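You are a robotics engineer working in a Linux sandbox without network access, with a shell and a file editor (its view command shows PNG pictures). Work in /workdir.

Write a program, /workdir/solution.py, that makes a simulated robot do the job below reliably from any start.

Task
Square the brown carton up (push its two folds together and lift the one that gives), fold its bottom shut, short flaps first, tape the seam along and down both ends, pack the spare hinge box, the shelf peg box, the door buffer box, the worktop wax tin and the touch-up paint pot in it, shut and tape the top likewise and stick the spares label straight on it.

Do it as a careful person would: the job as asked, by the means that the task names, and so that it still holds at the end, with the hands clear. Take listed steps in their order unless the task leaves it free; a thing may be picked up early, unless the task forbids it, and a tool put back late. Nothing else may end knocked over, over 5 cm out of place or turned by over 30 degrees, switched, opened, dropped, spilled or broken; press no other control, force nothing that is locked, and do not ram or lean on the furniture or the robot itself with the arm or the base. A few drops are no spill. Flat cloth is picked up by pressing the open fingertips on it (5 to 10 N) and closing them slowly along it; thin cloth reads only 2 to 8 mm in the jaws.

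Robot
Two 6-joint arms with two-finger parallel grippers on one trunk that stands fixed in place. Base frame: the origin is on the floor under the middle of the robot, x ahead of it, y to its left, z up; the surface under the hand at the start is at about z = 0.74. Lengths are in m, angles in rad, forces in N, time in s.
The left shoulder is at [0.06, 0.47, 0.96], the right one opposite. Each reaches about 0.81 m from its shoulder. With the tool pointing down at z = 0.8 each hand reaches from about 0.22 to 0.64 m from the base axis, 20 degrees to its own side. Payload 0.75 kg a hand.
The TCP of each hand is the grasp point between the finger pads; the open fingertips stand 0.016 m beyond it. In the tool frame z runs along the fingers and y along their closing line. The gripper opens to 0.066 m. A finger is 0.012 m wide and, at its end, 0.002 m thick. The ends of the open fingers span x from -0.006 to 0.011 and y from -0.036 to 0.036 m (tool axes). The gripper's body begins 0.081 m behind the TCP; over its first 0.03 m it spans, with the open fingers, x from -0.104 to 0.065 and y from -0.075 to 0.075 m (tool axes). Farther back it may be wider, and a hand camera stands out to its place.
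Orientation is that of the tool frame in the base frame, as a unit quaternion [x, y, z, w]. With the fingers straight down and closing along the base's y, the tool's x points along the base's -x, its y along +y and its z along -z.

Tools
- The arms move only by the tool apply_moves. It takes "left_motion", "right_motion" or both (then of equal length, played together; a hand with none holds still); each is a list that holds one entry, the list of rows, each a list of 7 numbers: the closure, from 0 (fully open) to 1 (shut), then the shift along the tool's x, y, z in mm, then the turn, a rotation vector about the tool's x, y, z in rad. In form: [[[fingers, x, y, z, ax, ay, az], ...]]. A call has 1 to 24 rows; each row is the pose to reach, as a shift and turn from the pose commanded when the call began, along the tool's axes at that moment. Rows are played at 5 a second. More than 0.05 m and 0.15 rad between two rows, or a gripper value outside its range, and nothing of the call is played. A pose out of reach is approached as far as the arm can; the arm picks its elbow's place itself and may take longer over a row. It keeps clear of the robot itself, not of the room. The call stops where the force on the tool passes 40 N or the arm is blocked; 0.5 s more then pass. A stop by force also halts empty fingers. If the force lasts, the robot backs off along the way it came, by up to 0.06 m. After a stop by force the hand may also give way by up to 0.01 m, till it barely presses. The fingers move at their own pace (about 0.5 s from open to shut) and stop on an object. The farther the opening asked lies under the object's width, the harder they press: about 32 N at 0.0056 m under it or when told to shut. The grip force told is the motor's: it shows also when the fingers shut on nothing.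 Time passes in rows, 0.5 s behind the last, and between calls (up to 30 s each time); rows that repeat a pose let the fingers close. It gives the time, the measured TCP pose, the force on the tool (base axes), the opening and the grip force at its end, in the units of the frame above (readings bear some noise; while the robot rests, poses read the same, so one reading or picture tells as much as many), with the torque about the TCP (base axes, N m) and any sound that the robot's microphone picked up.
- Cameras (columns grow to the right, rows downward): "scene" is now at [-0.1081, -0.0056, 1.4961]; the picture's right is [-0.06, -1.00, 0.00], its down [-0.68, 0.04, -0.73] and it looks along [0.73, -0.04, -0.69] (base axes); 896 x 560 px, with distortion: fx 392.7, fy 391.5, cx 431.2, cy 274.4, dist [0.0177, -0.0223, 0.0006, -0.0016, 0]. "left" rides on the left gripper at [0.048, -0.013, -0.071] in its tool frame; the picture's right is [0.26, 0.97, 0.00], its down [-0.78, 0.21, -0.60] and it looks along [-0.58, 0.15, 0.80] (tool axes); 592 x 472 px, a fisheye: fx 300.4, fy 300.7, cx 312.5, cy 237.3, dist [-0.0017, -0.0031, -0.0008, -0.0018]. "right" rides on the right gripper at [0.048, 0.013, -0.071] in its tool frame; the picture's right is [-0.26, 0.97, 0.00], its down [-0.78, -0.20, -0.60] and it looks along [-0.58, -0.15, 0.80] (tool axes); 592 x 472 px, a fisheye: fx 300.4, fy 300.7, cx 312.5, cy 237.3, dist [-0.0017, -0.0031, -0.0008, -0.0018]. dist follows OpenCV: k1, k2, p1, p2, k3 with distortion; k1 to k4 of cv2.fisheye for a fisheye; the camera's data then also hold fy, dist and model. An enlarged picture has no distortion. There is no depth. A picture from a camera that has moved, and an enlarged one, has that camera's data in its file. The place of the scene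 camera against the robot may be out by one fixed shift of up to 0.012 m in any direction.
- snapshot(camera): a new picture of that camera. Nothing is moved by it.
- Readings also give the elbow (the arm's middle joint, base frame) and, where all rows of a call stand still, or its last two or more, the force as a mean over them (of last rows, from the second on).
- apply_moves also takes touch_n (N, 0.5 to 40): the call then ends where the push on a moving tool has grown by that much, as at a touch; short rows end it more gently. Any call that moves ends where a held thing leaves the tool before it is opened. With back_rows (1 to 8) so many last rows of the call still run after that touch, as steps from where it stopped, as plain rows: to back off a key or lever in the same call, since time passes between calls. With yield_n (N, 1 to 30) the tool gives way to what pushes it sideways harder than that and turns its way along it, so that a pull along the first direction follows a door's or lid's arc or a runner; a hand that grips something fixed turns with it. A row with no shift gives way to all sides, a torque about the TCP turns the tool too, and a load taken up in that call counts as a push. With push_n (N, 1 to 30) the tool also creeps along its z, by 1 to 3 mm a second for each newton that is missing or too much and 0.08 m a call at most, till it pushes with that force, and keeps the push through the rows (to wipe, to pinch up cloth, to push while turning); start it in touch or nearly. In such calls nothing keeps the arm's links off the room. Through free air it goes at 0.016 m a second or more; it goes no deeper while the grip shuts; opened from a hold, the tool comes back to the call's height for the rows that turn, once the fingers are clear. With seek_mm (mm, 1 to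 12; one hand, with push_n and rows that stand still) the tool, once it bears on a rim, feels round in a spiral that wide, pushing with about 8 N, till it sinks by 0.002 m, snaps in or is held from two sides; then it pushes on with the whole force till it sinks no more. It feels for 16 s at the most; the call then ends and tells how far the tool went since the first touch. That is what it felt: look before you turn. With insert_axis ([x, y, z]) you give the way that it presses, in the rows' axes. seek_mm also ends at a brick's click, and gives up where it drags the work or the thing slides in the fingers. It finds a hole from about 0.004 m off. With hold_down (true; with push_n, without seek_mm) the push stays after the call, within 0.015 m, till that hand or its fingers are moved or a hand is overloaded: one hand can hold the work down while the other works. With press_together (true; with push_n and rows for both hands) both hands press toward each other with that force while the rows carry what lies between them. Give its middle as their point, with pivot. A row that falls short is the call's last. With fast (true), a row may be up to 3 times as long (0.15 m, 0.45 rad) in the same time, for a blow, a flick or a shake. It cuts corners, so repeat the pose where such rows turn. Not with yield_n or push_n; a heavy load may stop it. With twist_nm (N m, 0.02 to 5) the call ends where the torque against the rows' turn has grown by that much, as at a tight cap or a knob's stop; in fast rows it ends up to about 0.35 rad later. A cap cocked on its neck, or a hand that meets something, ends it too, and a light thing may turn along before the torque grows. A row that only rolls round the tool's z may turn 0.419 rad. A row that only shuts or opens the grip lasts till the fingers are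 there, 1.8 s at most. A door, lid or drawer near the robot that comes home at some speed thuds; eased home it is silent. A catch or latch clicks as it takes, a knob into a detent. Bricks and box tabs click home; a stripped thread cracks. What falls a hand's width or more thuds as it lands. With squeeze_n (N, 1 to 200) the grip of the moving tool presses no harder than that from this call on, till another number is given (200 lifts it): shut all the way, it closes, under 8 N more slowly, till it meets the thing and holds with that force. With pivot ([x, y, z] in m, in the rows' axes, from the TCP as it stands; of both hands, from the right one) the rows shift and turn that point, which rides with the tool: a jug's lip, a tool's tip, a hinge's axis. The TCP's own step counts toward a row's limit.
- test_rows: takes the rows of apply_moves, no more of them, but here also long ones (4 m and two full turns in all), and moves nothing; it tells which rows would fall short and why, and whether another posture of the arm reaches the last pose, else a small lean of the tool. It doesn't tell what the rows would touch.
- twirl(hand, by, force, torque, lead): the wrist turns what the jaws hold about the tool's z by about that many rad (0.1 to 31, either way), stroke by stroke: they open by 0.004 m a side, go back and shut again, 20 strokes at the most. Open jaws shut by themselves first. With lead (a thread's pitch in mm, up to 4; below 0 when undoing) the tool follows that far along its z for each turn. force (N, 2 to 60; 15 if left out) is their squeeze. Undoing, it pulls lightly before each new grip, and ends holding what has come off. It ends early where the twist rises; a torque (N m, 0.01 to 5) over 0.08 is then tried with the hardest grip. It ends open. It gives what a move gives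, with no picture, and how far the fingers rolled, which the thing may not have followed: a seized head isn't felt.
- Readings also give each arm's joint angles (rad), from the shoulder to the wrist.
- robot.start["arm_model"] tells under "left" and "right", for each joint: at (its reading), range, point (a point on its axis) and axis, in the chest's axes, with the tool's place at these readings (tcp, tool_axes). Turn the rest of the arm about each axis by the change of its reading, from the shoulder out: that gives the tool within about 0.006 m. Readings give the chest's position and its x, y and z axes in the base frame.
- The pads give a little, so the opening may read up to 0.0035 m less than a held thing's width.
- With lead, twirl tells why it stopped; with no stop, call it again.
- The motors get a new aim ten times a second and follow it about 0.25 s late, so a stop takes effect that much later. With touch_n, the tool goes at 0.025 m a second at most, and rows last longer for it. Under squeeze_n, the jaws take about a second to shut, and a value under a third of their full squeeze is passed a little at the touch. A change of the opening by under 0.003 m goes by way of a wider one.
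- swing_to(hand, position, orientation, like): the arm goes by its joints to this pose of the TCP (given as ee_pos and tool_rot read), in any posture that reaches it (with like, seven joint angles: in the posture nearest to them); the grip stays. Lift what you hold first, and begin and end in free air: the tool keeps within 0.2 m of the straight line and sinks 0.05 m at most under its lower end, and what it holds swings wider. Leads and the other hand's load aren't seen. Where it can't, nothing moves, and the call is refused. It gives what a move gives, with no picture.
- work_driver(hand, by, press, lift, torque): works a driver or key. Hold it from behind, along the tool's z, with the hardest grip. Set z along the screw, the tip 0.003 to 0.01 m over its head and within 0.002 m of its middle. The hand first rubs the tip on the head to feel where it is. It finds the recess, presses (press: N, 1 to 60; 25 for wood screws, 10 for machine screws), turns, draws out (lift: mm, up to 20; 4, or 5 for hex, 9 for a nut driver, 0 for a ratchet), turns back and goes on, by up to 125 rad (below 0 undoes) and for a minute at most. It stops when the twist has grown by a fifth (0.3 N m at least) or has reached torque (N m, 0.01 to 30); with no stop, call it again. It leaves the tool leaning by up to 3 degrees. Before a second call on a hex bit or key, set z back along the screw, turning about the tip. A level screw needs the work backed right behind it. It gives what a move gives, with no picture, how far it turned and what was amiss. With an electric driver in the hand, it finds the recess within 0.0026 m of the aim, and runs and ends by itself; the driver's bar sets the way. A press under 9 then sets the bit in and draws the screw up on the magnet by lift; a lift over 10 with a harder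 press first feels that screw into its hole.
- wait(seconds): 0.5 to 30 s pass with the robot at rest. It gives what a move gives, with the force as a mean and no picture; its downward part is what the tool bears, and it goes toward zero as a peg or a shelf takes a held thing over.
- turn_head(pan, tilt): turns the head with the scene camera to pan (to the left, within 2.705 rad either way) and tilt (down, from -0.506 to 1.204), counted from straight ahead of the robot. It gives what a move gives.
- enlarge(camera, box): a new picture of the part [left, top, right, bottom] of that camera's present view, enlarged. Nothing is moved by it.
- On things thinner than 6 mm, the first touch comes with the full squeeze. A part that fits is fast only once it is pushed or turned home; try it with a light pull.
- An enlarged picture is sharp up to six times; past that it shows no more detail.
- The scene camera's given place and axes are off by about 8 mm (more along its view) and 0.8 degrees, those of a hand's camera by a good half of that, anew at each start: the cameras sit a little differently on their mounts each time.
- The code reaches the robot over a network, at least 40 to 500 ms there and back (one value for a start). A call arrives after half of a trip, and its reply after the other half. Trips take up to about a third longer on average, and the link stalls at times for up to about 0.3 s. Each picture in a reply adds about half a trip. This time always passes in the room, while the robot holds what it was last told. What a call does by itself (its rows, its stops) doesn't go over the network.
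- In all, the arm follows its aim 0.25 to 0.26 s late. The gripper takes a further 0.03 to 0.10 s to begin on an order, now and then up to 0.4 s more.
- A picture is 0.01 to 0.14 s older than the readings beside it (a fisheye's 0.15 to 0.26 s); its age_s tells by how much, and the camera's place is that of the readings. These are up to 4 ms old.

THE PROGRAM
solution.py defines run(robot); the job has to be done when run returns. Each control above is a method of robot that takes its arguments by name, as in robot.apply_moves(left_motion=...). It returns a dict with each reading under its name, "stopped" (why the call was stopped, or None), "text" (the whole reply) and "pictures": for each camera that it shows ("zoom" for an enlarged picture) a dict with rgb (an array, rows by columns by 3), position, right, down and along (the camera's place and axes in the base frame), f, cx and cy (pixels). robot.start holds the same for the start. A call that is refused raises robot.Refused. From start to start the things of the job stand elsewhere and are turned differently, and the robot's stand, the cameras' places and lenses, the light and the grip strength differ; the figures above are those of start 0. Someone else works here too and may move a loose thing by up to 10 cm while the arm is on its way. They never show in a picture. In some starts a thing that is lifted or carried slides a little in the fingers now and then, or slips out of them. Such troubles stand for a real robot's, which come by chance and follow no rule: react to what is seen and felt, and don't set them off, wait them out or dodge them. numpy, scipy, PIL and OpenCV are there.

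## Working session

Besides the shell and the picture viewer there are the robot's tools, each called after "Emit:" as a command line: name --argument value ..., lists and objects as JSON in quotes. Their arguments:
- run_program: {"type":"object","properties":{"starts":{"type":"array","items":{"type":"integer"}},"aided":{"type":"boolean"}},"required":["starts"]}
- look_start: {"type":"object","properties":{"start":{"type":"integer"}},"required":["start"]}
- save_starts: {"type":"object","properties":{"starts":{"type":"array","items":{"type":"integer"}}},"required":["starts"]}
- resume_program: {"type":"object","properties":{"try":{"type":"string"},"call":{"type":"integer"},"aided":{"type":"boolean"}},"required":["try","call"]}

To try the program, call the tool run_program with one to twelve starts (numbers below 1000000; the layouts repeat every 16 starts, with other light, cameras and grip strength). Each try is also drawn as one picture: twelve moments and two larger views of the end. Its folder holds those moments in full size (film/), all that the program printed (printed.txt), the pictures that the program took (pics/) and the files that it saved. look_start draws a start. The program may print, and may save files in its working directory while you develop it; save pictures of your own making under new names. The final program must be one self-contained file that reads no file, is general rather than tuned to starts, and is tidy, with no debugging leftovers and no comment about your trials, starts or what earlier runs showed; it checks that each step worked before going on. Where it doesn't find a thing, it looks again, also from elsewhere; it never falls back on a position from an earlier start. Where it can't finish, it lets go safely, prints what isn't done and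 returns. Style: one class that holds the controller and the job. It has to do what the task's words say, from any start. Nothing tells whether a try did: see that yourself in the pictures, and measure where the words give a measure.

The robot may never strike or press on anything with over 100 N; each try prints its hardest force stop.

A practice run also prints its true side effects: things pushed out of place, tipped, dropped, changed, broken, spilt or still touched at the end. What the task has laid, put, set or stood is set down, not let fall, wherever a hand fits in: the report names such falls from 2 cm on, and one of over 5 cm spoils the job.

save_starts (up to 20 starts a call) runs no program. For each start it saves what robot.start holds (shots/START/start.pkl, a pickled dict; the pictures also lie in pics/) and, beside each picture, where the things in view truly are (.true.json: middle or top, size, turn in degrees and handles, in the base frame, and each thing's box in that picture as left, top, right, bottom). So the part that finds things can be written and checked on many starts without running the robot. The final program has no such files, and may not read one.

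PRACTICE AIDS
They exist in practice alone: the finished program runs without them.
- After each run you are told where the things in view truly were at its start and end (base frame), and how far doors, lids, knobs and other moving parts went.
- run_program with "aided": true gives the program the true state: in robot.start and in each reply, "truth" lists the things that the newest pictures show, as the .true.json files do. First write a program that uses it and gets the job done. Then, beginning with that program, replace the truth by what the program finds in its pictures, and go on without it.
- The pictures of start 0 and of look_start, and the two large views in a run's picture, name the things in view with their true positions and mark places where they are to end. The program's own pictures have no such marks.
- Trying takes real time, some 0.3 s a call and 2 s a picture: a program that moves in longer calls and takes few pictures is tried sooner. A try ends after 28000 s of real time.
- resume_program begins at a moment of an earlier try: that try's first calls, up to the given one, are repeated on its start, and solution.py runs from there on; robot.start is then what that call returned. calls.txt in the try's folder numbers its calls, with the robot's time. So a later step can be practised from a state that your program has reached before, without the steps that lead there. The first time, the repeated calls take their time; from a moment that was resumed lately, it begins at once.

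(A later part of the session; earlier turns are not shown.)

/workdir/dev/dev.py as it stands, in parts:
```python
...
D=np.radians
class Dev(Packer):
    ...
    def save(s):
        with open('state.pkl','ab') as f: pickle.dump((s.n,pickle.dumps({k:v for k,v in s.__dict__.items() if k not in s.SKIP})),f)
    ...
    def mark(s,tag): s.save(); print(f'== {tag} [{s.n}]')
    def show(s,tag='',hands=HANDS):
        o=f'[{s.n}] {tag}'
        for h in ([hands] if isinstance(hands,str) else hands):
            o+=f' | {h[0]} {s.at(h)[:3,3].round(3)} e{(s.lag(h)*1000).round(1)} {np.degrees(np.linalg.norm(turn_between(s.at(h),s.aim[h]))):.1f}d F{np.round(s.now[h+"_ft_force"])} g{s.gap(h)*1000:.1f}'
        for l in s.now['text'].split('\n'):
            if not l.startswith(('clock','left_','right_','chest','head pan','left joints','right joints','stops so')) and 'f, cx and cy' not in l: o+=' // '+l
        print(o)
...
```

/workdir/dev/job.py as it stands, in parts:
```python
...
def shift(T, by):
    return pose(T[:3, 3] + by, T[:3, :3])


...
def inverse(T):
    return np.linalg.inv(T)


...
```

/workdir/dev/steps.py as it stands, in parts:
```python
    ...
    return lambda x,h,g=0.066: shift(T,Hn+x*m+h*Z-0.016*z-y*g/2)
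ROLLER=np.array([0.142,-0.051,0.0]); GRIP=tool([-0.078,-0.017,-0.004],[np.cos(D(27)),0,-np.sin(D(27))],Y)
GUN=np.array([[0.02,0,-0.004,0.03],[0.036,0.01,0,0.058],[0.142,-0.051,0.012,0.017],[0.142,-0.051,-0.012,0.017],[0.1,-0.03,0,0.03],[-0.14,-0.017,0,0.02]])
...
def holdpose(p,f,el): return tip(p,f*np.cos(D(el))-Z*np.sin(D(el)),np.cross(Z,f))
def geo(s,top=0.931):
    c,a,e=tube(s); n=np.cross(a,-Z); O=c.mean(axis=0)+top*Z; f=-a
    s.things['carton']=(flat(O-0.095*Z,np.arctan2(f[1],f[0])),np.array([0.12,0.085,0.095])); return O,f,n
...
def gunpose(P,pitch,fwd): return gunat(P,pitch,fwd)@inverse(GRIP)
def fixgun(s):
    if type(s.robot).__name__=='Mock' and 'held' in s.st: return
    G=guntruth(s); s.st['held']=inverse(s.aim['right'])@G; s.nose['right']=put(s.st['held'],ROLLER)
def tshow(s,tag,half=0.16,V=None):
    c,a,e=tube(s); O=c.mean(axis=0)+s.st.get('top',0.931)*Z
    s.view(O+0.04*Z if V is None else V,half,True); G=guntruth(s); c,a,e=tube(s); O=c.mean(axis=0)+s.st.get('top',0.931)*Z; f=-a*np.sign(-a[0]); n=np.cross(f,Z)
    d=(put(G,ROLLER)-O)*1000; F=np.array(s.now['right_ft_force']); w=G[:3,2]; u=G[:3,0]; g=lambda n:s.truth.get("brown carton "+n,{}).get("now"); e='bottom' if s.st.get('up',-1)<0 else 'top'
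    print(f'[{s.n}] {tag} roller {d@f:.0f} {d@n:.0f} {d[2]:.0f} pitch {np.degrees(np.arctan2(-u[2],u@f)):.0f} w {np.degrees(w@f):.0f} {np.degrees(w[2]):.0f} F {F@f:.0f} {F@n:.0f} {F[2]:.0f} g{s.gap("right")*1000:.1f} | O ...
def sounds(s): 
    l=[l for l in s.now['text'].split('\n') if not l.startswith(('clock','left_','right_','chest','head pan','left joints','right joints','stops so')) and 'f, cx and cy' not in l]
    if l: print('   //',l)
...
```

Emit:
resume_program --try "054_start13" --call 286 --aided true

```text
start 13: the program ran to its end; ended at 641 s after 10 calls; force stops 0; side effects: spares gun is still touched; picture: runs/055_start13/film.png
truly, at the start (base frame, m): brown carton middle [0.487, -0.142, 0.742], turned -112.0 degrees; spare hinge box middle [0.392, 0.192, 0.757], turned 100.0 degrees; brown carton inside top [0.445, -0.126, 0.828], turned -112.0 degrees; shelf peg box middle [0.338, 0.027, 0.753], turned -52.0 degrees; door buffer box middle [0.494, 0.179, 0.755], turned -62.0 degrees; worktop wax tin middle [0.37, 0.286, 0.753], turned -118.0 degrees; touch-up paint pot middle [0.48, 0.069, 0.765], turned -167.0 degrees; spares label middle [0.609, 0.121, 0.815], turned -94.0 degrees; brown carton left bottom flap middle [0.416, -0.076, 0.749], turned to 0.0 degrees (shut 90.0, open 0.0); brown carton front bottom flap middle [0.399, -0.107, 0.742], turned to 0.0 degrees (shut 90.0, open 0.0); brown carton back bottom flap middle [0.337, -0.265, 0.752], turned to 0.0 degrees (shut 90.0, open 0.0); brown carton left wall middle [0.499, -0.109, 0.749], turned to 2.0 degrees (shut 90.0, open 0.0); label feeder middle [0.635, 0.119, 0.777], turned -94.0 degrees; brown carton back wall middle [0.424, -0.3,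 0.752], turned to 178.0 degrees (shut 90.0, open 0.0); brown carton left top flap middle [0.583, -0.143, 0.749], turned to 0.0 degrees (shut 90.0, open 0.0); brown carton front top flap middle [0.574, -0.177, 0.742], turned to 0.0 degrees (shut 90.0, open 0.0)
truly, at the end (base frame, m): brown carton middle [0.324, -0.145, 0.876], turned -153.0 degrees; spare hinge box middle [0.392, 0.192, 0.757], turned 100.0 degrees; shelf peg box middle [0.338, 0.027, 0.753], turned -52.0 degrees; door buffer box middle [0.494, 0.179, 0.755], turned -62.0 degrees; worktop wax tin middle [0.37, 0.286, 0.753], turned -118.0 degrees; touch-up paint pot middle [0.479, 0.074, 0.765], turned -164.0 degrees; spares label middle [0.609, 0.121, 0.815], turned -94.0 degrees; blue tape gun middle [0.508, -0.131, 1.109], turned 25.0 degrees; brown carton left wall middle [0.47, -0.168, 0.876], turned to 87.7 degrees (shut 90.0, open 0.0); brown carton left top flap middle [0.47, -0.168, 0.787], turned to -0.7 degrees (shut 90.0, open 0.0); brown carton left bottom flap middle [0.43, -0.186, 0.924], turned to 89.2 degrees (shut 90.0, open 0.0); brown carton front bottom flap middle [0.34, -0.175, 0.953], turned to 53.1 degrees (shut 90.0, open 0.0); brown carton front top flap middle [0.325, -0.145, 0.783], turned to 1.2 degrees (shut 90.0, open 0.0); label feeder middle [0.635, 0.119, 0.777], turned -94.0 degrees; brown carton back bottom flap middle [0.382, -0.271, 0.953], turned to 53.1 degrees (shut 90.0, open 0.0); brown carton back wall middle [0.398, -0.302, 0.876], turned to 92.3 degrees (shut 90.0, open 0.0)
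truly, parts that move: brown carton left bottom flap turns from 90 (shut) to 0 (open) degrees: 0 at the start, 0 to 89.2 on the way, 89.2 at the end; brown carton front bottom flap turns from 90 (shut) to 0 (open) degrees: 0 at the start, 0 to 90.3 on the way, 53.1 at the end; brown carton back bottom flap turns from 90 (shut) to 0 (open) degrees: 0 at the start, 0 to 90.3 on the way, 53.1 at the end; brown carton left wall turns from 90 (shut) to 0 (open) degrees: 2 at the start, 2 to 89.1 on the way, 87.7 at the end; brown carton back wall turns from 90 (shut) to 0 (open) degrees: 178 at the start, 87.9 to 178 on the way, 92.3 at the end; brown carton left top flap turns from 90 (shut) to 0 (open) degrees: 0 at the start, -0.7 to 0 on the way, -0.7 at the end; brown carton front top flap turns from 90 (shut) to 0 (open) degrees: 0 at the start, 0 to 7.3 on the way, 1.2 at the end; brown carton right bottom flap turns from 90 (shut) to 0 (open) degrees: 90 at the start, 89.8 to 90.3 on the way, 89.8 at the end
```

```bash
cd /workdir; python3 dev/mont.py last -5 3 560
```

```text
/workdir/runs/055_start13 5 (1680, 1120)
```

View /workdir/tmp/m.png

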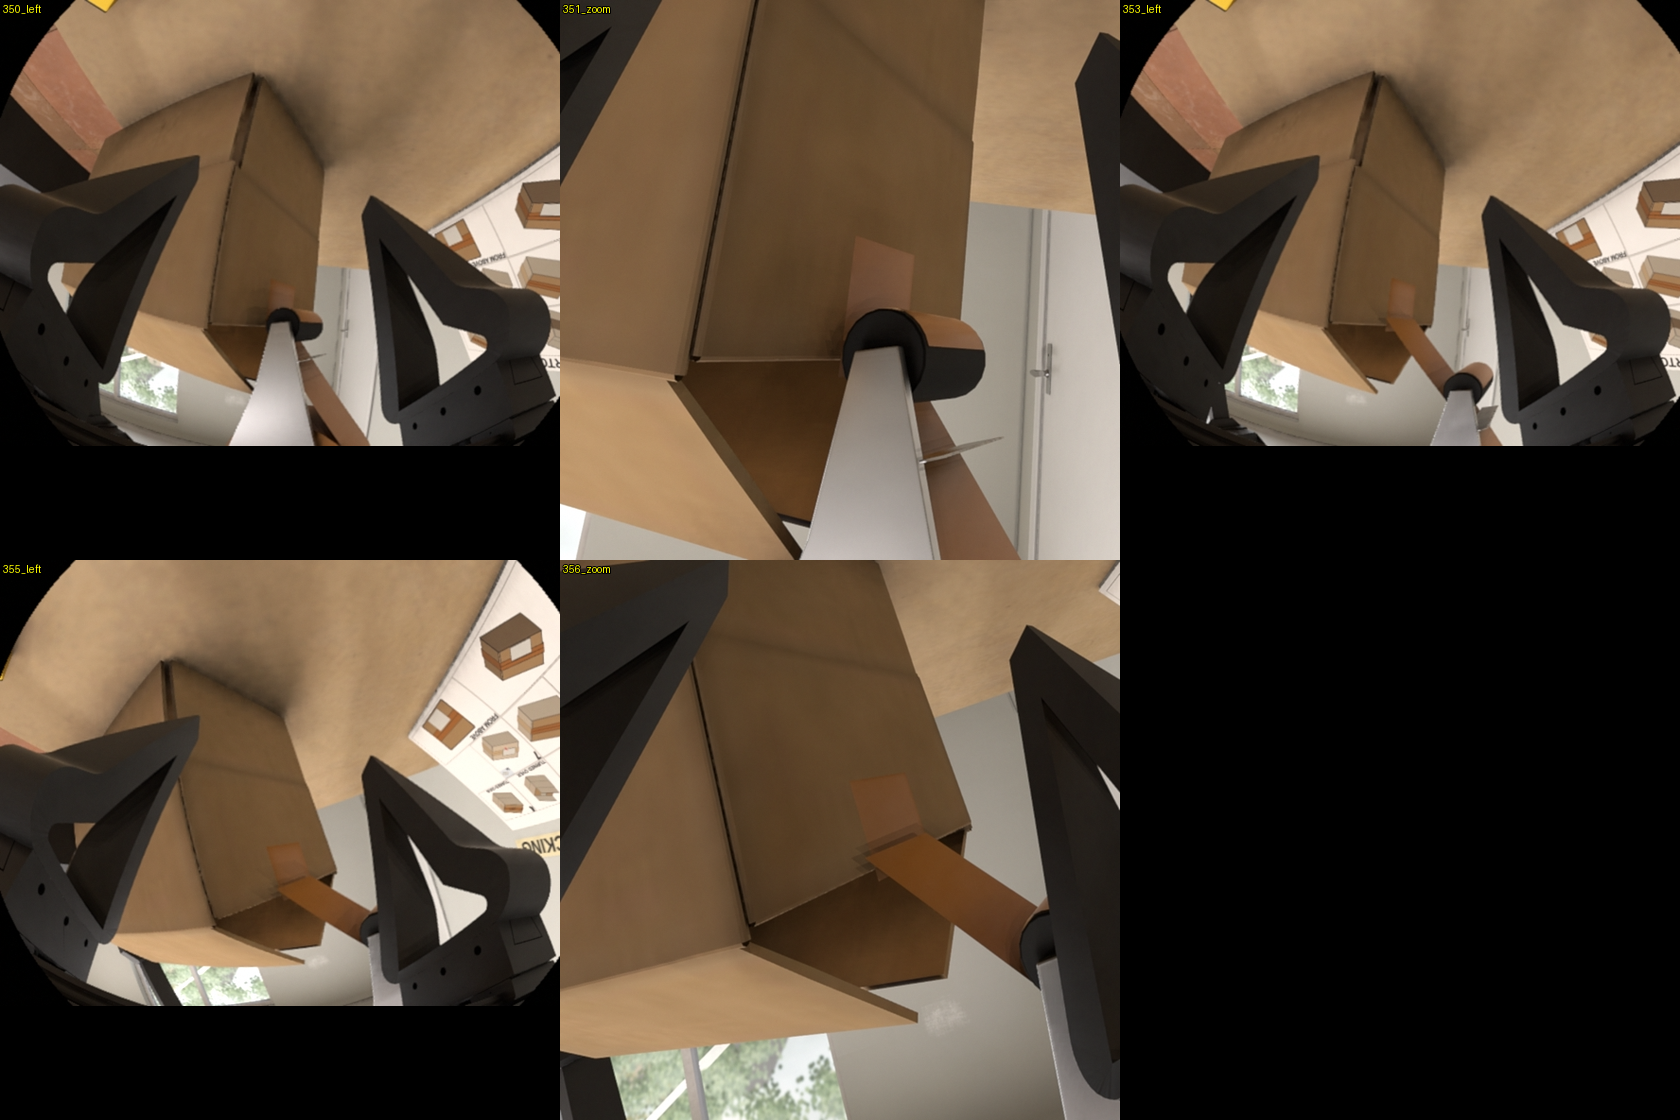

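```bash
cd /workdir; cat > solution.py <<'E'
import sys; sys.path.insert(0,'/workdir/dev')
from steps import *
def run(robot):
    s=Dev(robot,('054',268)); O,f,n=geo(s)
    g=lambda x,h,p: gunpose(O+x*f+h*Z,D(p),f)@inverse(s.st['held'])
    fixgun(s)
    W=[(0.134,-0.022,65,-6*f),(0.134,0.005,58,-5*f),(0.133,0.02,56,-3*f),(0.118,0.028,56,0*Z),(0.108,0.014,56,-3*Z),(0.08,0.012,60,-7*Z),(0.035,0.012,64,-7*Z)]
    for k,(x,h,p,F) in enumerate(W):
        s.go('right',g(x,h,p),step=0.005,push=F); sounds(s); tshow(s,k,0.15,O+0.06*f+0.02*Z)
    s.mark('half')
    s.by('left',0.04*Z-0.03*n,step=0.01); tshow(s,'off',0.2)
    L=holdpose(O-0.05*n+0.0*f+0.008*Z,n,33); s.go('left',shift(L,0.04*Z-0.03*n)); tshow(s,'aside',0.2)
    s.go('left',[shift(L,0.01*Z),L],step=0.008,push=[0*Z,-14*Z]); s.show('hold','left'); tshow(s,'hold',0.2); s.mark('hop')
E
python3 dev/dry.py 13 r 2>&1 | tail
```

```text
dry ok 288 0.1 s
```

Emit:
resume_program --try "054_start13" --call 268 --aided true

```text
start 13: the program ran to its end; ended at 632 s after 20 calls; force stops 0; side effects: spares carton front bottom is still touched; spares gun is still touched; picture: runs/056_start13/film.png
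truly, at the start (base frame, m): brown carton middle [0.487, -0.142, 0.742], turned -112.0 degrees; spare hinge box middle [0.392, 0.192, 0.757], turned 100.0 degrees; brown carton inside top [0.445, -0.126, 0.828], turned -112.0 degrees; shelf peg box middle [0.338, 0.027, 0.753], turned -52.0 degrees; door buffer box middle [0.494, 0.179, 0.755], turned -62.0 degrees; worktop wax tin middle [0.37, 0.286, 0.753], turned -118.0 degrees; touch-up paint pot middle [0.48, 0.069, 0.765], turned -167.0 degrees; spares label middle [0.609, 0.121, 0.815], turned -94.0 degrees; brown carton left bottom flap middle [0.416, -0.076, 0.749], turned to 0.0 degrees (shut 90.0, open 0.0); brown carton front bottom flap middle [0.399, -0.107, 0.742], turned to 0.0 degrees (shut 90.0, open 0.0); brown carton back bottom flap middle [0.337, -0.265, 0.752], turned to 0.0 degrees (shut 90.0, open 0.0); brown carton left wall middle [0.499, -0.109, 0.749], turned to 2.0 degrees (shut 90.0, open 0.0); label feeder middle [0.635, 0.119, 0.777], turned -94.0 degrees; brown carton back wall middle [0.424, -0.3, 0.752], turned to 178.0 degrees (shut 90.0, open 0.0); brown carton left top flap middle [0.583, -0.143, 0.749], turned to 0.0 degrees (shut 90.0, open 0.0); brown carton front top flap middle [0.574, -0.177, 0.742], turned to 0.0 degrees (shut 90.0, open 0.0)
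truly, at the end (base frame, m): brown carton middle [0.416, -0.08, 0.876], turned -150.0 degrees; spare hinge box middle [0.392, 0.192, 0.757], turned 100.0 degrees; brown carton inside top [0.459, -0.155, 0.921], turned -150.0 degrees; shelf peg box middle [0.338, 0.027, 0.753], turned -52.0 degrees; door buffer box middle [0.494, 0.179, 0.755], turned -62.0 degrees; worktop wax tin middle [0.37, 0.286, 0.753], turned -118.0 degrees; touch-up paint pot middle [0.479, 0.074, 0.765], turned -164.0 degrees; spares label middle [0.609, 0.121, 0.815], turned -94.0 degrees; brown carton front bottom flap middle [0.437, -0.117, 0.927], turned to 90.2 degrees (shut 90.0, open 0.0); brown carton right bottom flap middle [0.393, -0.191, 0.923], turned to 90.0 degrees (shut 90.0, open 0.0); blue tape gun middle [0.475, -0.144, 1.09], turned 26.0 degrees; brown carton back bottom flap middle [0.487, -0.189, 0.927], turned to 90.2 degrees (shut 90.0, open 0.0); brown carton left bottom flap middle [0.531, -0.115, 0.923], turned to 90.0 degrees (shut 90.0, open 0.0); brown carton right wall middle [0.357, -0.214, 0.876], turned to 92.1 degrees (shut 90.0, open 0.0); brown carton front top flap middle [0.418, -0.083, 0.782], turned to 5.0 degrees (shut 90.0, open 0.0); brown carton back wall middle [0.508, -0.227, 0.876], turned to 87.9 degrees (shut 90.0, open 0.0)
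truly, parts that move: brown carton left bottom flap turns from 90 (shut) to 0 (open) degrees: 0 at the start, 0 to 90 on the way, 90 at the end; brown carton front bottom flap turns from 90 (shut) to 0 (open) degrees: 0 at the start, 0 to 90.2 on the way, 90.2 at the end; brown carton back bottom flap turns from 90 (shut) to 0 (open) degrees: 0 at the start, 0 to 90.3 on the way, 90.2 at the end; brown carton left wall turns from 90 (shut) to 0 (open) degrees: 2 at the start, 2 to 92.1 on the way, 92.1 at the end; brown carton back wall turns from 90 (shut) to 0 (open) degrees: 178 at the start, 87.9 to 178 on the way, 87.9 at the end; brown carton left top flap turns from 90 (shut) to 0 (open) degrees: 0 at the start, 0 to 0 on the way, 0 at the end; brown carton front top flap turns from 90 (shut) to 0 (open) degrees: 0 at the start, 0 to 6.9 on the way, 5 at the end; brown carton right bottom flap turns from 90 (shut) to 0 (open) degrees: 90 at the start, 90 to 90.1 on the way, 90 at the end
   // ['heard: rip']
[270] 0 roller 138 3 -24 pitch 63 w -0 0 F -1 1 -7 g21.8 | O [ 0.459 -0.151] 30 F87.9 B90.3 []
[272] 1 roller 139 -1 -4 pitch 57 w -1 -1 F 8 -1 -3 g21.8 | O [ 0.458 -0.151] 30 F87.9 B90.3 []
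[274] 2 roller 127 -3 8 pitch 57 w -0 -1 F 5 -1 -2 g21.8 | O [ 0.46 -0.15] 30 F88.0 B90.3 []
[276] 3 roller 118 -3 19 pitch 57 w 0 -1 F 5 0 -2 g21.8 | O [ 0.46 -0.15] 30 F88.0 B90.3 []
[278] 4 roller 109 -4 9 pitch 56 w -0 -1 F 5 -1 -0 g21.8 | O [ 0.461 -0.152] 30 F90.1 B90.3 []
   // ['heard: rip']
[280] 5 roller 80 -3 9 pitch 60 w -1 -1 F 0 -1 1 g21.8 | O [ 0.461 -0.152] 30 F90.1 B90.3 []
   // ['heard: rip, rip']
[282] 6 roller 36 -2 9 pitch 63 w 1 0 F 3 -0 4 g21.8 | O [ 0.461 -0.152] 30 F90.1 B90.3 []
== half [282]
[284] off roller 36 2 9 pitch 63 w -1 0 F 3 0 4 g21.8 | O [ 0.461 -0.151] 30 F90.1 B90.3 []
[286] aside roller 34 1 9 pitch 63 w -0 0 F 2 1 5 g21.8 | O [ 0.461 -0.152] 30 F90.1 B90.3 []
[287] hold | l [ 0.425 -0.091  0.949] e[-3.6  4.7  0.9] 1.7d F[ 0. -2. 15.] g65.2
[288] hold roller 34 1 9 pitch 63 w -0 0 F 3 0 3 g21.8 | O [ 0.461 -0.152] 30 F90.2 B90.2 []
== hop [288]
```

```bash
cd /workdir; python3 dev/mont.py last -8 4 450
```

```text
/workdir/runs/056_start13 8 (1800, 564)
```

View /workdir/tmp/m.png

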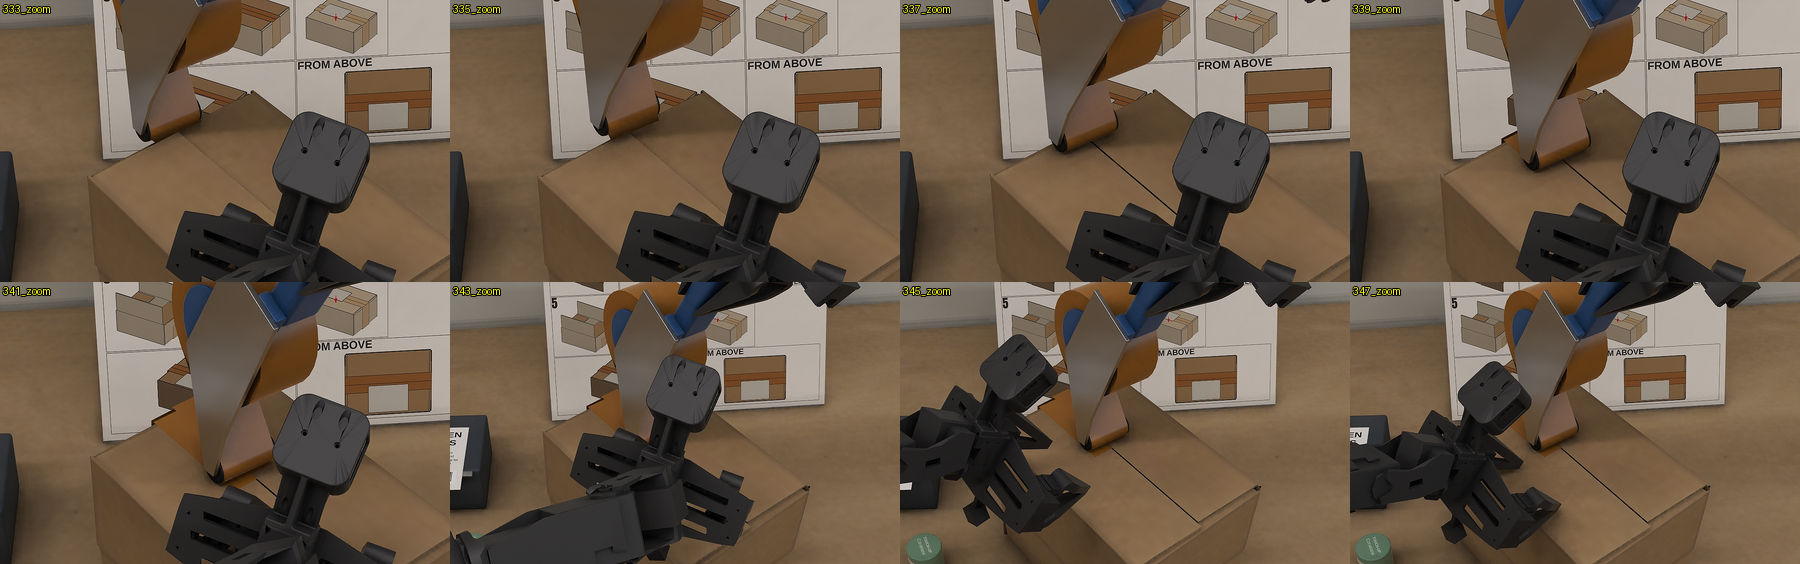

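```bash
cd /workdir; sed -i 's/^ROLLER=np.array(\[0.142,-0.051,0.0\])/ROLLER=np.array([0.138,-0.053,0.0])/' dev/steps.py; cat > solution.py <<'E'
import sys; sys.path.insert(0,'/workdir/dev')
from steps import *
def run(robot):
    s=Dev(robot,('056',288)); O,f,n=geo(s)
    g=lambda x,h,p: gunpose(O+x*f+h*Z,D(p),f)@inverse(s.st['held'])
    W=[(-0.04,0.012,54,-7*Z),(-0.11,0.012,45,-7*Z),(-0.128,0.012,44,-4*Z),(-0.14,0.0,44,0*Z),(-0.134,-0.012,44,5*f),(-0.134,-0.04,44,6*f),(-0.134,-0.07,44,6*f),(-0.134,-0.07,54,6*f),(-0.137,-0.07,64,6*f),(-0.141,-0.07,72,6*f),(-0.16,-0.075,72,0*f),(-0.18,-0.03,66,0*f)]
    for k,(x,h,p,F) in enumerate(W):
        s.go('right',g(x,h,p),step=0.006,turn=0.04,push=F); sounds(s); tshow(s,k,0.15,O-0.09*f-0.01*Z)
E
python3 dev/dry.py 13 r 2>&1 | tail
```

```text
dry ok 312 0.2 s
```

Emit:
resume_program --try "056_start13" --call 288 --aided true

```text
start 13: the program ran to its end; ended at 661 s after 24 calls; force stops 0; side effects: spares gun is still touched; picture: runs/057_start13/film.png
truly, at the start (base frame, m): brown carton middle [0.487, -0.142, 0.742], turned -112.0 degrees; spare hinge box middle [0.392, 0.192, 0.757], turned 100.0 degrees; brown carton inside top [0.445, -0.126, 0.828], turned -112.0 degrees; shelf peg box middle [0.338, 0.027, 0.753], turned -52.0 degrees; door buffer box middle [0.494, 0.179, 0.755], turned -62.0 degrees; worktop wax tin middle [0.37, 0.286, 0.753], turned -118.0 degrees; touch-up paint pot middle [0.48, 0.069, 0.765], turned -167.0 degrees; spares label middle [0.609, 0.121, 0.815], turned -94.0 degrees; brown carton left bottom flap middle [0.416, -0.076, 0.749], turned to 0.0 degrees (shut 90.0, open 0.0); brown carton front bottom flap middle [0.399, -0.107, 0.742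], turned to 0.0 degrees (shut 90.0, open 0.0); brown carton back bottom flap middle [0.337, -0.265, 0.752], turned to 0.0 degrees (shut 90.0, open 0.0); brown carton left wall middle [0.499, -0.109, 0.749], turned to 2.0 degrees (shut 90.0, open 0.0); label feeder middle [0.635, 0.119, 0.777], turned -94.0 degrees; brown carton back wall middle [0.424, -0.3, 0.752], turned to 178.0 degrees (shut 90.0, open 0.0); brown carton left top flap middle [0.583, -0.143, 0.749], turned to 0.0 degrees (shut 90.0, open 0.0); brown carton front top flap middle [0.574, -0.177, 0.742], turned to 0.0 degrees (shut 90.0, open 0.0)
truly, at the end (base frame, m): brown carton middle [0.472, -0.077, 0.876], turned -139.0 degrees; spare hinge box middle [0.392, 0.192, 0.757], turned 100.0 degrees; brown carton inside top [0.529, -0.142, 0.921], turned -139.0 degrees; shelf peg box middle [0.338, 0.027, 0.753], turned -52.0 degrees; door buffer box middle [0.494, 0.179, 0.755], turned -62.0 degrees; worktop wax tin middle [0.37, 0.286, 0.753], turned -118.0 degrees; touch-up paint pot middle [0.479, 0.074, 0.765], turned -164.0 degrees; spares label middle [0.609, 0.121, 0.815], turned -94.0 degrees; brown carton front bottom flap middle [0.5, -0.109, 0.927], turned to 90.2 degrees (shut 90.0, open 0.0); blue tape gun middle [0.295, -0.257, 1.045], turned 17.0 degrees; brown carton right bottom flap middle [0.471, -0.19, 0.923], turned to 90.0 degrees (shut 90.0, open 0.0); brown carton right wall middle [0.44, -0.22, 0.876], turned to 92.1 degrees (shut 90.0, open 0.0); brown carton front top flap middle [0.471, -0.076, 0.783], turned to -1.2 degrees (shut 90.0, open 0.0); brown carton back bottom flap middle [0.563, -0.171, 0.927], turned to 90.1 degrees (shut 90.0, open 0.0); brown carton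 right top flap middle [0.439, -0.22, 0.786], turned to -0.8 degrees (shut 90.0, open 0.0); brown carton back wall middle [0.591, -0.203, 0.876], turned to 87.9 degrees (shut 90.0, open 0.0)
truly, parts that move: brown carton left bottom flap turns from 90 (shut) to 0 (open) degrees: 0 at the start, 0 to 90 on the way, 90 at the end; brown carton front bottom flap turns from 90 (shut) to 0 (open) degrees: 0 at the start, 0 to 90.3 on the way, 90.2 at the end; brown carton back bottom flap turns from 90 (shut) to 0 (open) degrees: 0 at the start, 0 to 90.3 on the way, 90.1 at the end; brown carton left wall turns from 90 (shut) to 0 (open) degrees: 2 at the start, 2 to 92.1 on the way, 92.1 at the end; brown carton back wall turns from 90 (shut) to 0 (open) degrees: 178 at the start, 87.9 to 178 on the way, 87.9 at the end; brown carton left top flap turns from 90 (shut) to 0 (open) degrees: 0 at the start, 0 to 0 on the way, 0 at the end; brown carton front top flap turns from 90 (shut) to 0 (open) degrees: 0 at the start, -10.7 to 5.2 on the way, -1.2 at the end; brown carton right bottom flap turns from 90 (shut) to 0 (open) degrees: 90 at the start, 90 to 90.1 on the way, 90 at the end
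   // ['heard: rip, rip, rip']
[290] 0 roller -37 -2 10 pitch 52 w -0 0 F 2 0 3 g22.0 | O [ 0.461 -0.152] 30 F90.2 B90.2 []
   // ['heard: rip, rip']
[292] 1 roller -107 -4 10 pitch 43 w -1 -1 F 1 -1 1 g22.0 | O [ 0.461 -0.152] 30 F90.2 B90.3 []
[294] 2 roller -126 -3 11 pitch 43 w -1 -1 F -0 0 1 g22.0 | O [ 0.461 -0.152] 30 F90.3 B90.3 []
[296] 3 roller -141 -1 -1 pitch 44 w -1 -1 F 1 -1 -3 g21.9 | O [ 0.461 -0.152] 30 F90.3 B90.2 []
   // ['heard: rip']
[298] 4 roller -141 -1 -8 pitch 47 w -0 0 F -8 1 4 g23.2 | O [ 0.461 -0.152] 30 F90.3 B90.2 []
[300] 5 roller -142 -2 -9 pitch 41 w -5 1 F -14 0 13 g21.9 | O [ 0.476 -0.142] 32 F90.3 B90.2 []
[302] 6 roller -141 -2 -11 pitch 32 w -8 1 F -15 -0 15 g23.0 | O [ 0.494 -0.13 ] 34 F90.3 B90.2 []
[304] 7 roller -143 -3 -8 pitch 41 w -10 6 F -12 -3 13 g23.6 | O [ 0.51  -0.138] 35 F90.3 B90.2 []
[306] 8 roller -144 -4 -4 pitch 50 w -11 11 F -9 -3 13 g23.7 | O [ 0.521 -0.142] 36 F90.3 B90.2 []
   // ['heard: rip']
[308] 9 roller -143 -1 -1 pitch 55 w -2 19 F -5 -4 12 g24.7 | O [ 0.538 -0.151] 35 F90.2 B90.1 []
[310] 10 roller -145 0 -1 pitch 52 w -0 22 F -0 -4 16 g27.7 | O [ 0.528 -0.158] 35 F90.2 B90.1 []
   // ['heard: snap']
[312] 11 roller -265 -58 -33 pitch 73 w -9 3 F 1 -1 -3 g22.6 | O [ 0.53  -0.139] 41 F90.2 B90.1 []
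```

```bash
cd /workdir; python3 dev/mont.py last -12 4 450
```

```text
/workdir/runs/057_start13 12 (1800, 846)
```

View /workdir/tmp/m.png

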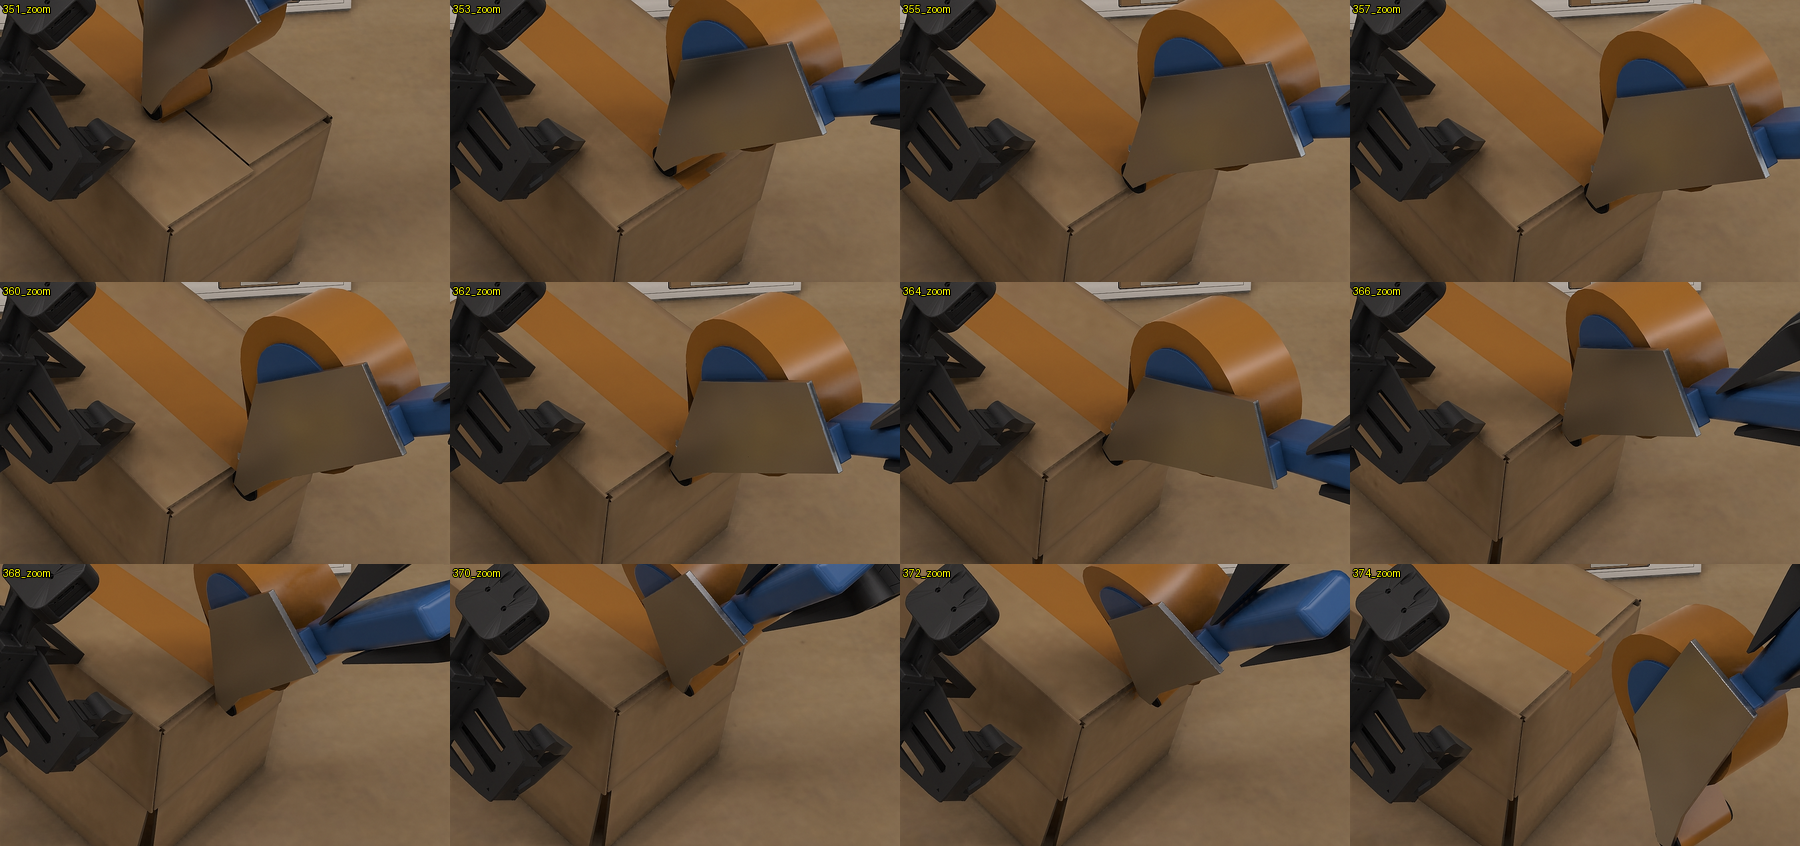

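```bash
cd /workdir; python3 - <<'E'
from PIL import Image
import glob
fs=[glob.glob(f'runs/057*/pics/{k}_zoom.png')[0] for k in (355,357,360,362,364,374)]
W=Image.new('RGB',(1680,1120))
for i,(f,c) in enumerate(zip(fs,[(480,350),(490,380),(480,380),(450,350),(430,320),(470,200)])):
    im=Image.open(f); W.paste(im.crop((c[0]-110,c[1]-110,c[0]+110,c[1]+110)).resize((560,560),Image.BICUBIC).point(lambda v:min(255,int(v*1.5))),(i%3*560,i//3*560))
W.save('tmp/m.png')
E
```

```text
(no output)
```

View /workdir/tmp/m.png

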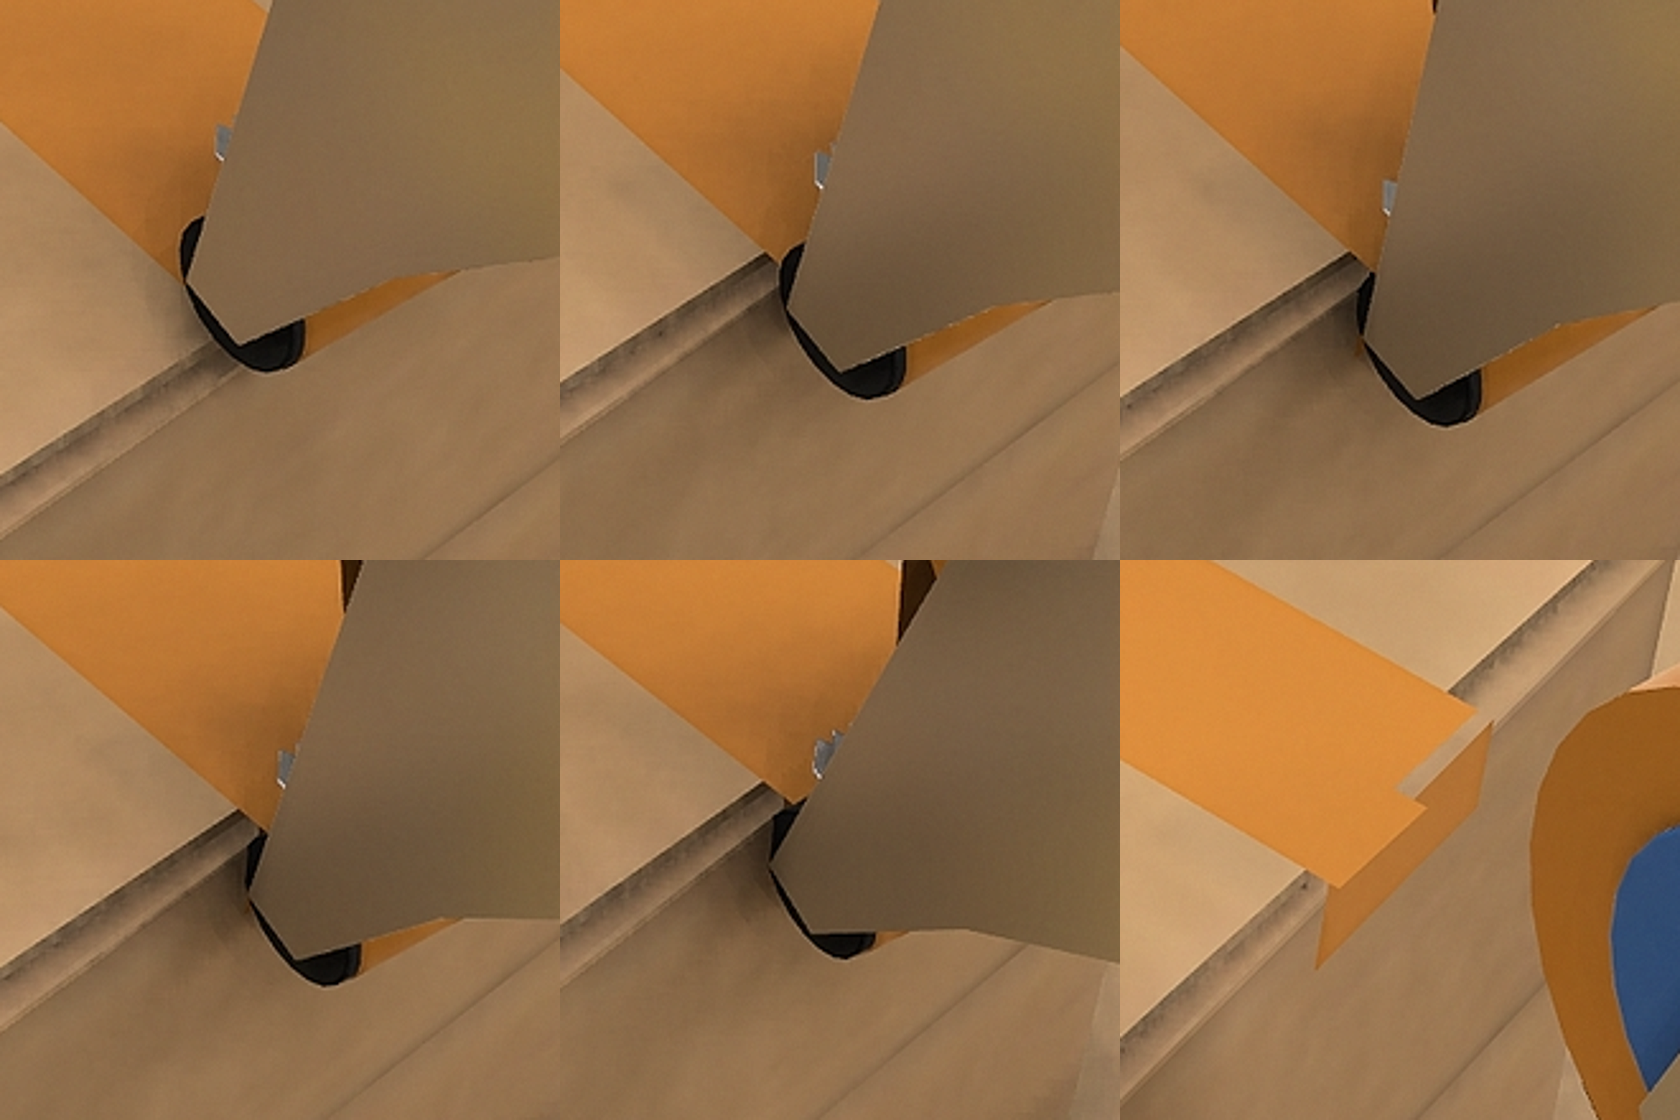

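```bash
cd /workdir; sed -i 's/^ROLLER=np.array(\[0.138,-0.053,0.0\])/ROLLER=np.array([0.142,-0.0505,0.0])/' dev/steps.py; cat > solution.py <<'E'
import sys; sys.path.insert(0,'/workdir/dev')
from steps import *
def run(robot):
    s=Dev(robot,('057',294)); O,f,n=geo(s)
    g=lambda x,h,p: gunpose(O+x*f+h*Z,D(p),f)@inverse(s.st['held'])
    W=[(-0.122,0.012,30,-5*Z),(-0.138,0.002,28,0*Z),(-0.136,-0.008,28,2*f),(-0.136,-0.02,28,2*f),(-0.136,-0.035,28,2*f),(-0.136,-0.05,30,2*f)]
    for k,(x,h,p,F) in enumerate(W):
        s.go('right',g(x,h,p),step=0.006,turn=0.04,push=F); sounds(s); tshow(s,k,0.1,O-0.12*f-0.02*Z)
E
python3 dev/dry.py 13 r 2>&1 | tail
```

```text
dry ok 306 0.1 s
```

Emit:
resume_program --try "057_start13" --call 294 --aided true

```text
start 13: the program ran to its end; ended at 654 s after 12 calls; force stops 0; side effects: spares carton front bottom is still touched; spares gun is still touched; picture: runs/058_start13/film.png
truly, at the start (base frame, m): brown carton middle [0.487, -0.142, 0.742], turned -112.0 degrees; spare hinge box middle [0.392, 0.192, 0.757], turned 100.0 degrees; brown carton inside top [0.445, -0.126, 0.828], turned -112.0 degrees; shelf peg box middle [0.338, 0.027, 0.753], turned -52.0 degrees; door buffer box middle [0.494, 0.179, 0.755], turned -62.0 degrees; worktop wax tin middle [0.37, 0.286, 0.753], turned -118.0 degrees; touch-up paint pot middle [0.48, 0.069, 0.765], turned -167.0 degrees; spares label middle [0.609, 0.121, 0.815], turned -94.0 degrees; brown carton left bottom flap middle [0.416, -0.076, 0.749], turned to 0.0 degrees (shut 90.0, open 0.0); brown carton front bottom flap middle [0.399, -0.107, 0.742], turned to 0.0 degrees (shut 90.0, open 0.0); brown carton back bottom flap middle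 [0.337, -0.265, 0.752], turned to 0.0 degrees (shut 90.0, open 0.0); brown carton left wall middle [0.499, -0.109, 0.749], turned to 2.0 degrees (shut 90.0, open 0.0); label feeder middle [0.635, 0.119, 0.777], turned -94.0 degrees; brown carton back wall middle [0.424, -0.3, 0.752], turned to 178.0 degrees (shut 90.0, open 0.0); brown carton left top flap middle [0.583, -0.143, 0.749], turned to 0.0 degrees (shut 90.0, open 0.0); brown carton front top flap middle [0.574, -0.177, 0.742], turned to 0.0 degrees (shut 90.0, open 0.0)
truly, at the end (base frame, m): brown carton middle [0.416, -0.08, 0.876], turned -150.0 degrees; spare hinge box middle [0.392, 0.192, 0.757], turned 100.0 degrees; brown carton inside top [0.459, -0.155, 0.921], turned -150.0 degrees; shelf peg box middle [0.338, 0.027, 0.753], turned -52.0 degrees; door buffer box middle [0.494, 0.179, 0.755], turned -62.0 degrees; worktop wax tin middle [0.37, 0.286, 0.753], turned -118.0 degrees; touch-up paint pot middle [0.479, 0.074, 0.765], turned -164.0 degrees; spares label middle [0.609, 0.121, 0.815], turned -94.0 degrees; brown carton front bottom flap middle [0.437, -0.117, 0.927], turned to 90.3 degrees (shut 90.0, open 0.0); brown carton right bottom flap middle [0.393, -0.191, 0.923], turned to 90.0 degrees (shut 90.0, open 0.0); blue tape gun middle [0.257, -0.267, 0.992], turned 28.0 degrees; brown carton back bottom flap middle [0.487, -0.189, 0.927], turned to 90.2 degrees (shut 90.0, open 0.0); brown carton right wall middle [0.357, -0.214, 0.876], turned to 92.1 degrees (shut 90.0, open 0.0); brown carton front top flap middle [0.418, -0.083, 0.782], turned to 4.9 degrees (shut 90.0, open 0.0); brown carton back wall middle [0.508, -0.227, 0.876], turned to 87.9 degrees (shut 90.0,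 open 0.0); brown carton right top flap middle [0.357, -0.214, 0.786], turned to 0.6 degrees (shut 90.0, open 0.0)
truly, parts that move: brown carton left bottom flap turns from 90 (shut) to 0 (open) degrees: 0 at the start, 0 to 90 on the way, 90 at the end; brown carton front bottom flap turns from 90 (shut) to 0 (open) degrees: 0 at the start, 0 to 90.3 on the way, 90.3 at the end; brown carton back bottom flap turns from 90 (shut) to 0 (open) degrees: 0 at the start, 0 to 90.3 on the way, 90.2 at the end; brown carton left wall turns from 90 (shut) to 0 (open) degrees: 2 at the start, 2 to 2 on the way, 2 at the end; brown carton back wall turns from 90 (shut) to 0 (open) degrees: 178 at the start, 87.9 to 178 on the way, 87.9 at the end; brown carton left top flap turns from 90 (shut) to 0 (open) degrees: 0 at the start, 0 to 0 on the way, 0 at the end; brown carton front top flap turns from 90 (shut) to 0 (open) degrees: 0 at the start, 0 to 5 on the way, 4.9 at the end; brown carton right bottom flap turns from 90 (shut) to 0 (open) degrees: 90 at the start, 90 to 90 on the way, 90 at the end
[296] 0 roller -122 -5 10 pitch 29 w -1 -1 F -0 -1 2 g21.9 | O [ 0.461 -0.152] 30 F90.3 B90.2 []
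[298] 1 roller -140 -2 -0 pitch 28 w -1 -1 F 0 -1 -2 g21.9 | O [ 0.461 -0.152] 30 F90.3 B90.2 []
[300] 2 roller -137 -4 -13 pitch 29 w -1 -2 F -1 0 -3 g21.9 | O [ 0.461 -0.152] 30 F90.3 B90.2 []
[302] 3 roller -136 -5 -21 pitch 28 w 0 -1 F -1 -1 -3 g21.9 | O [ 0.461 -0.152] 30 F90.3 B90.2 []
[304] 4 roller -137 -3 -36 pitch 28 w -1 -1 F -0 -1 -3 g21.9 | O [ 0.461 -0.152] 30 F90.3 B90.2 []
[306] 5 roller -138 -4 -55 pitch 31 w -1 -2 F 1 -0 -4 g21.9 | O [ 0.461 -0.152] 30 F90.3 B90.2 []
```

```bash
cd /workdir; python3 dev/mont.py last -6 3 500
```

```text
/workdir/runs/058_start13 6 (1500, 628)
```

View /workdir/tmp/m.png

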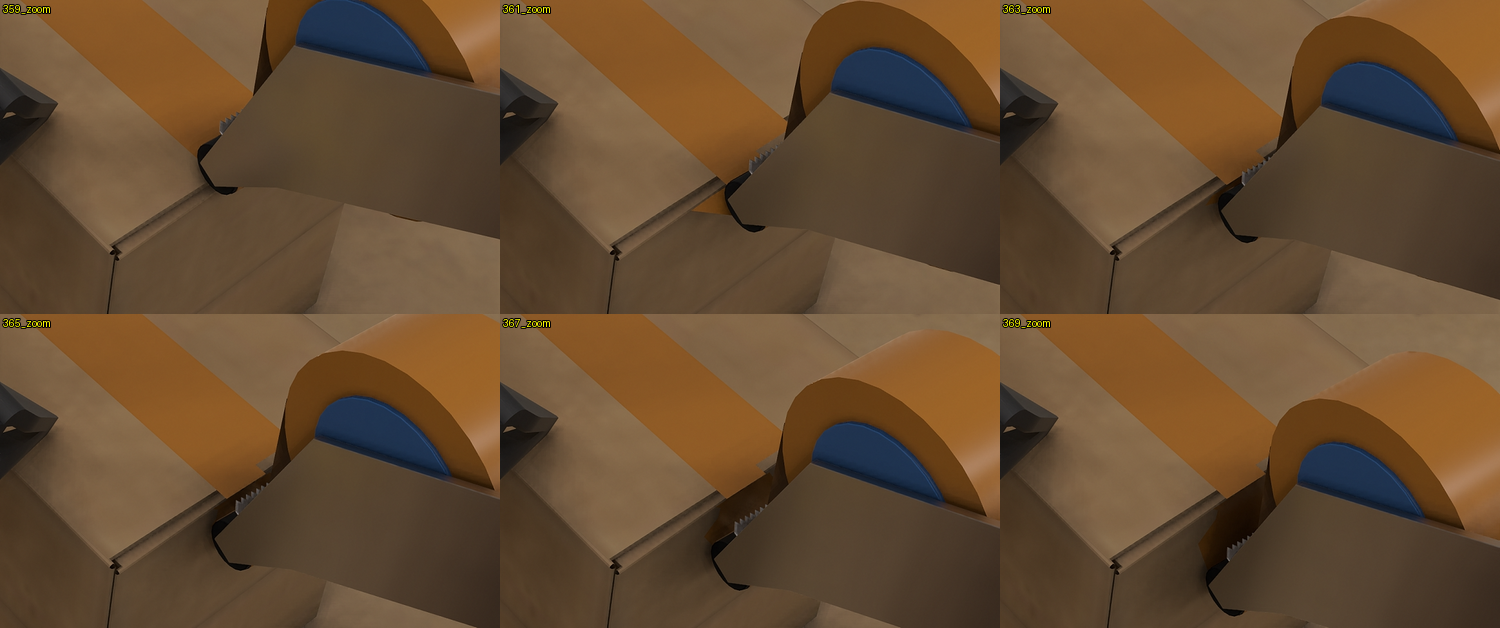

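```bash
cd /workdir; cat > solution.py <<'E'
import sys; sys.path.insert(0,'/workdir/dev')
from steps import *
def run(robot):
    s=Dev(robot,('058',300)); O,f,n=geo(s)
    g=lambda x,h,p: gunpose(O+x*f+h*Z,D(p),f)@inverse(s.st['held'])
    W=[(-0.133,-0.008,28,5*f),(-0.133,-0.02,28,5*f),(-0.133,-0.04,28,5*f),(-0.133,-0.06,30,5*f),(-0.133,-0.06,40,5*f),(-0.133,-0.06,50,5*f),(-0.135,-0.06,60,5*f),(-0.138,-0.06,68,5*f),(-0.14,-0.07,68,4*f)]
    for k,(x,h,p,F) in enumerate(W):
        s.go('right',g(x,h,p),step=0.006,turn=0.04,push=F); sounds(s); tshow(s,k,0.1,O-0.12*f-0.02*Z)
E
python3 dev/dry.py 13 r 2>&1 | tail
```

```text
dry ok 318 0.2 s
```

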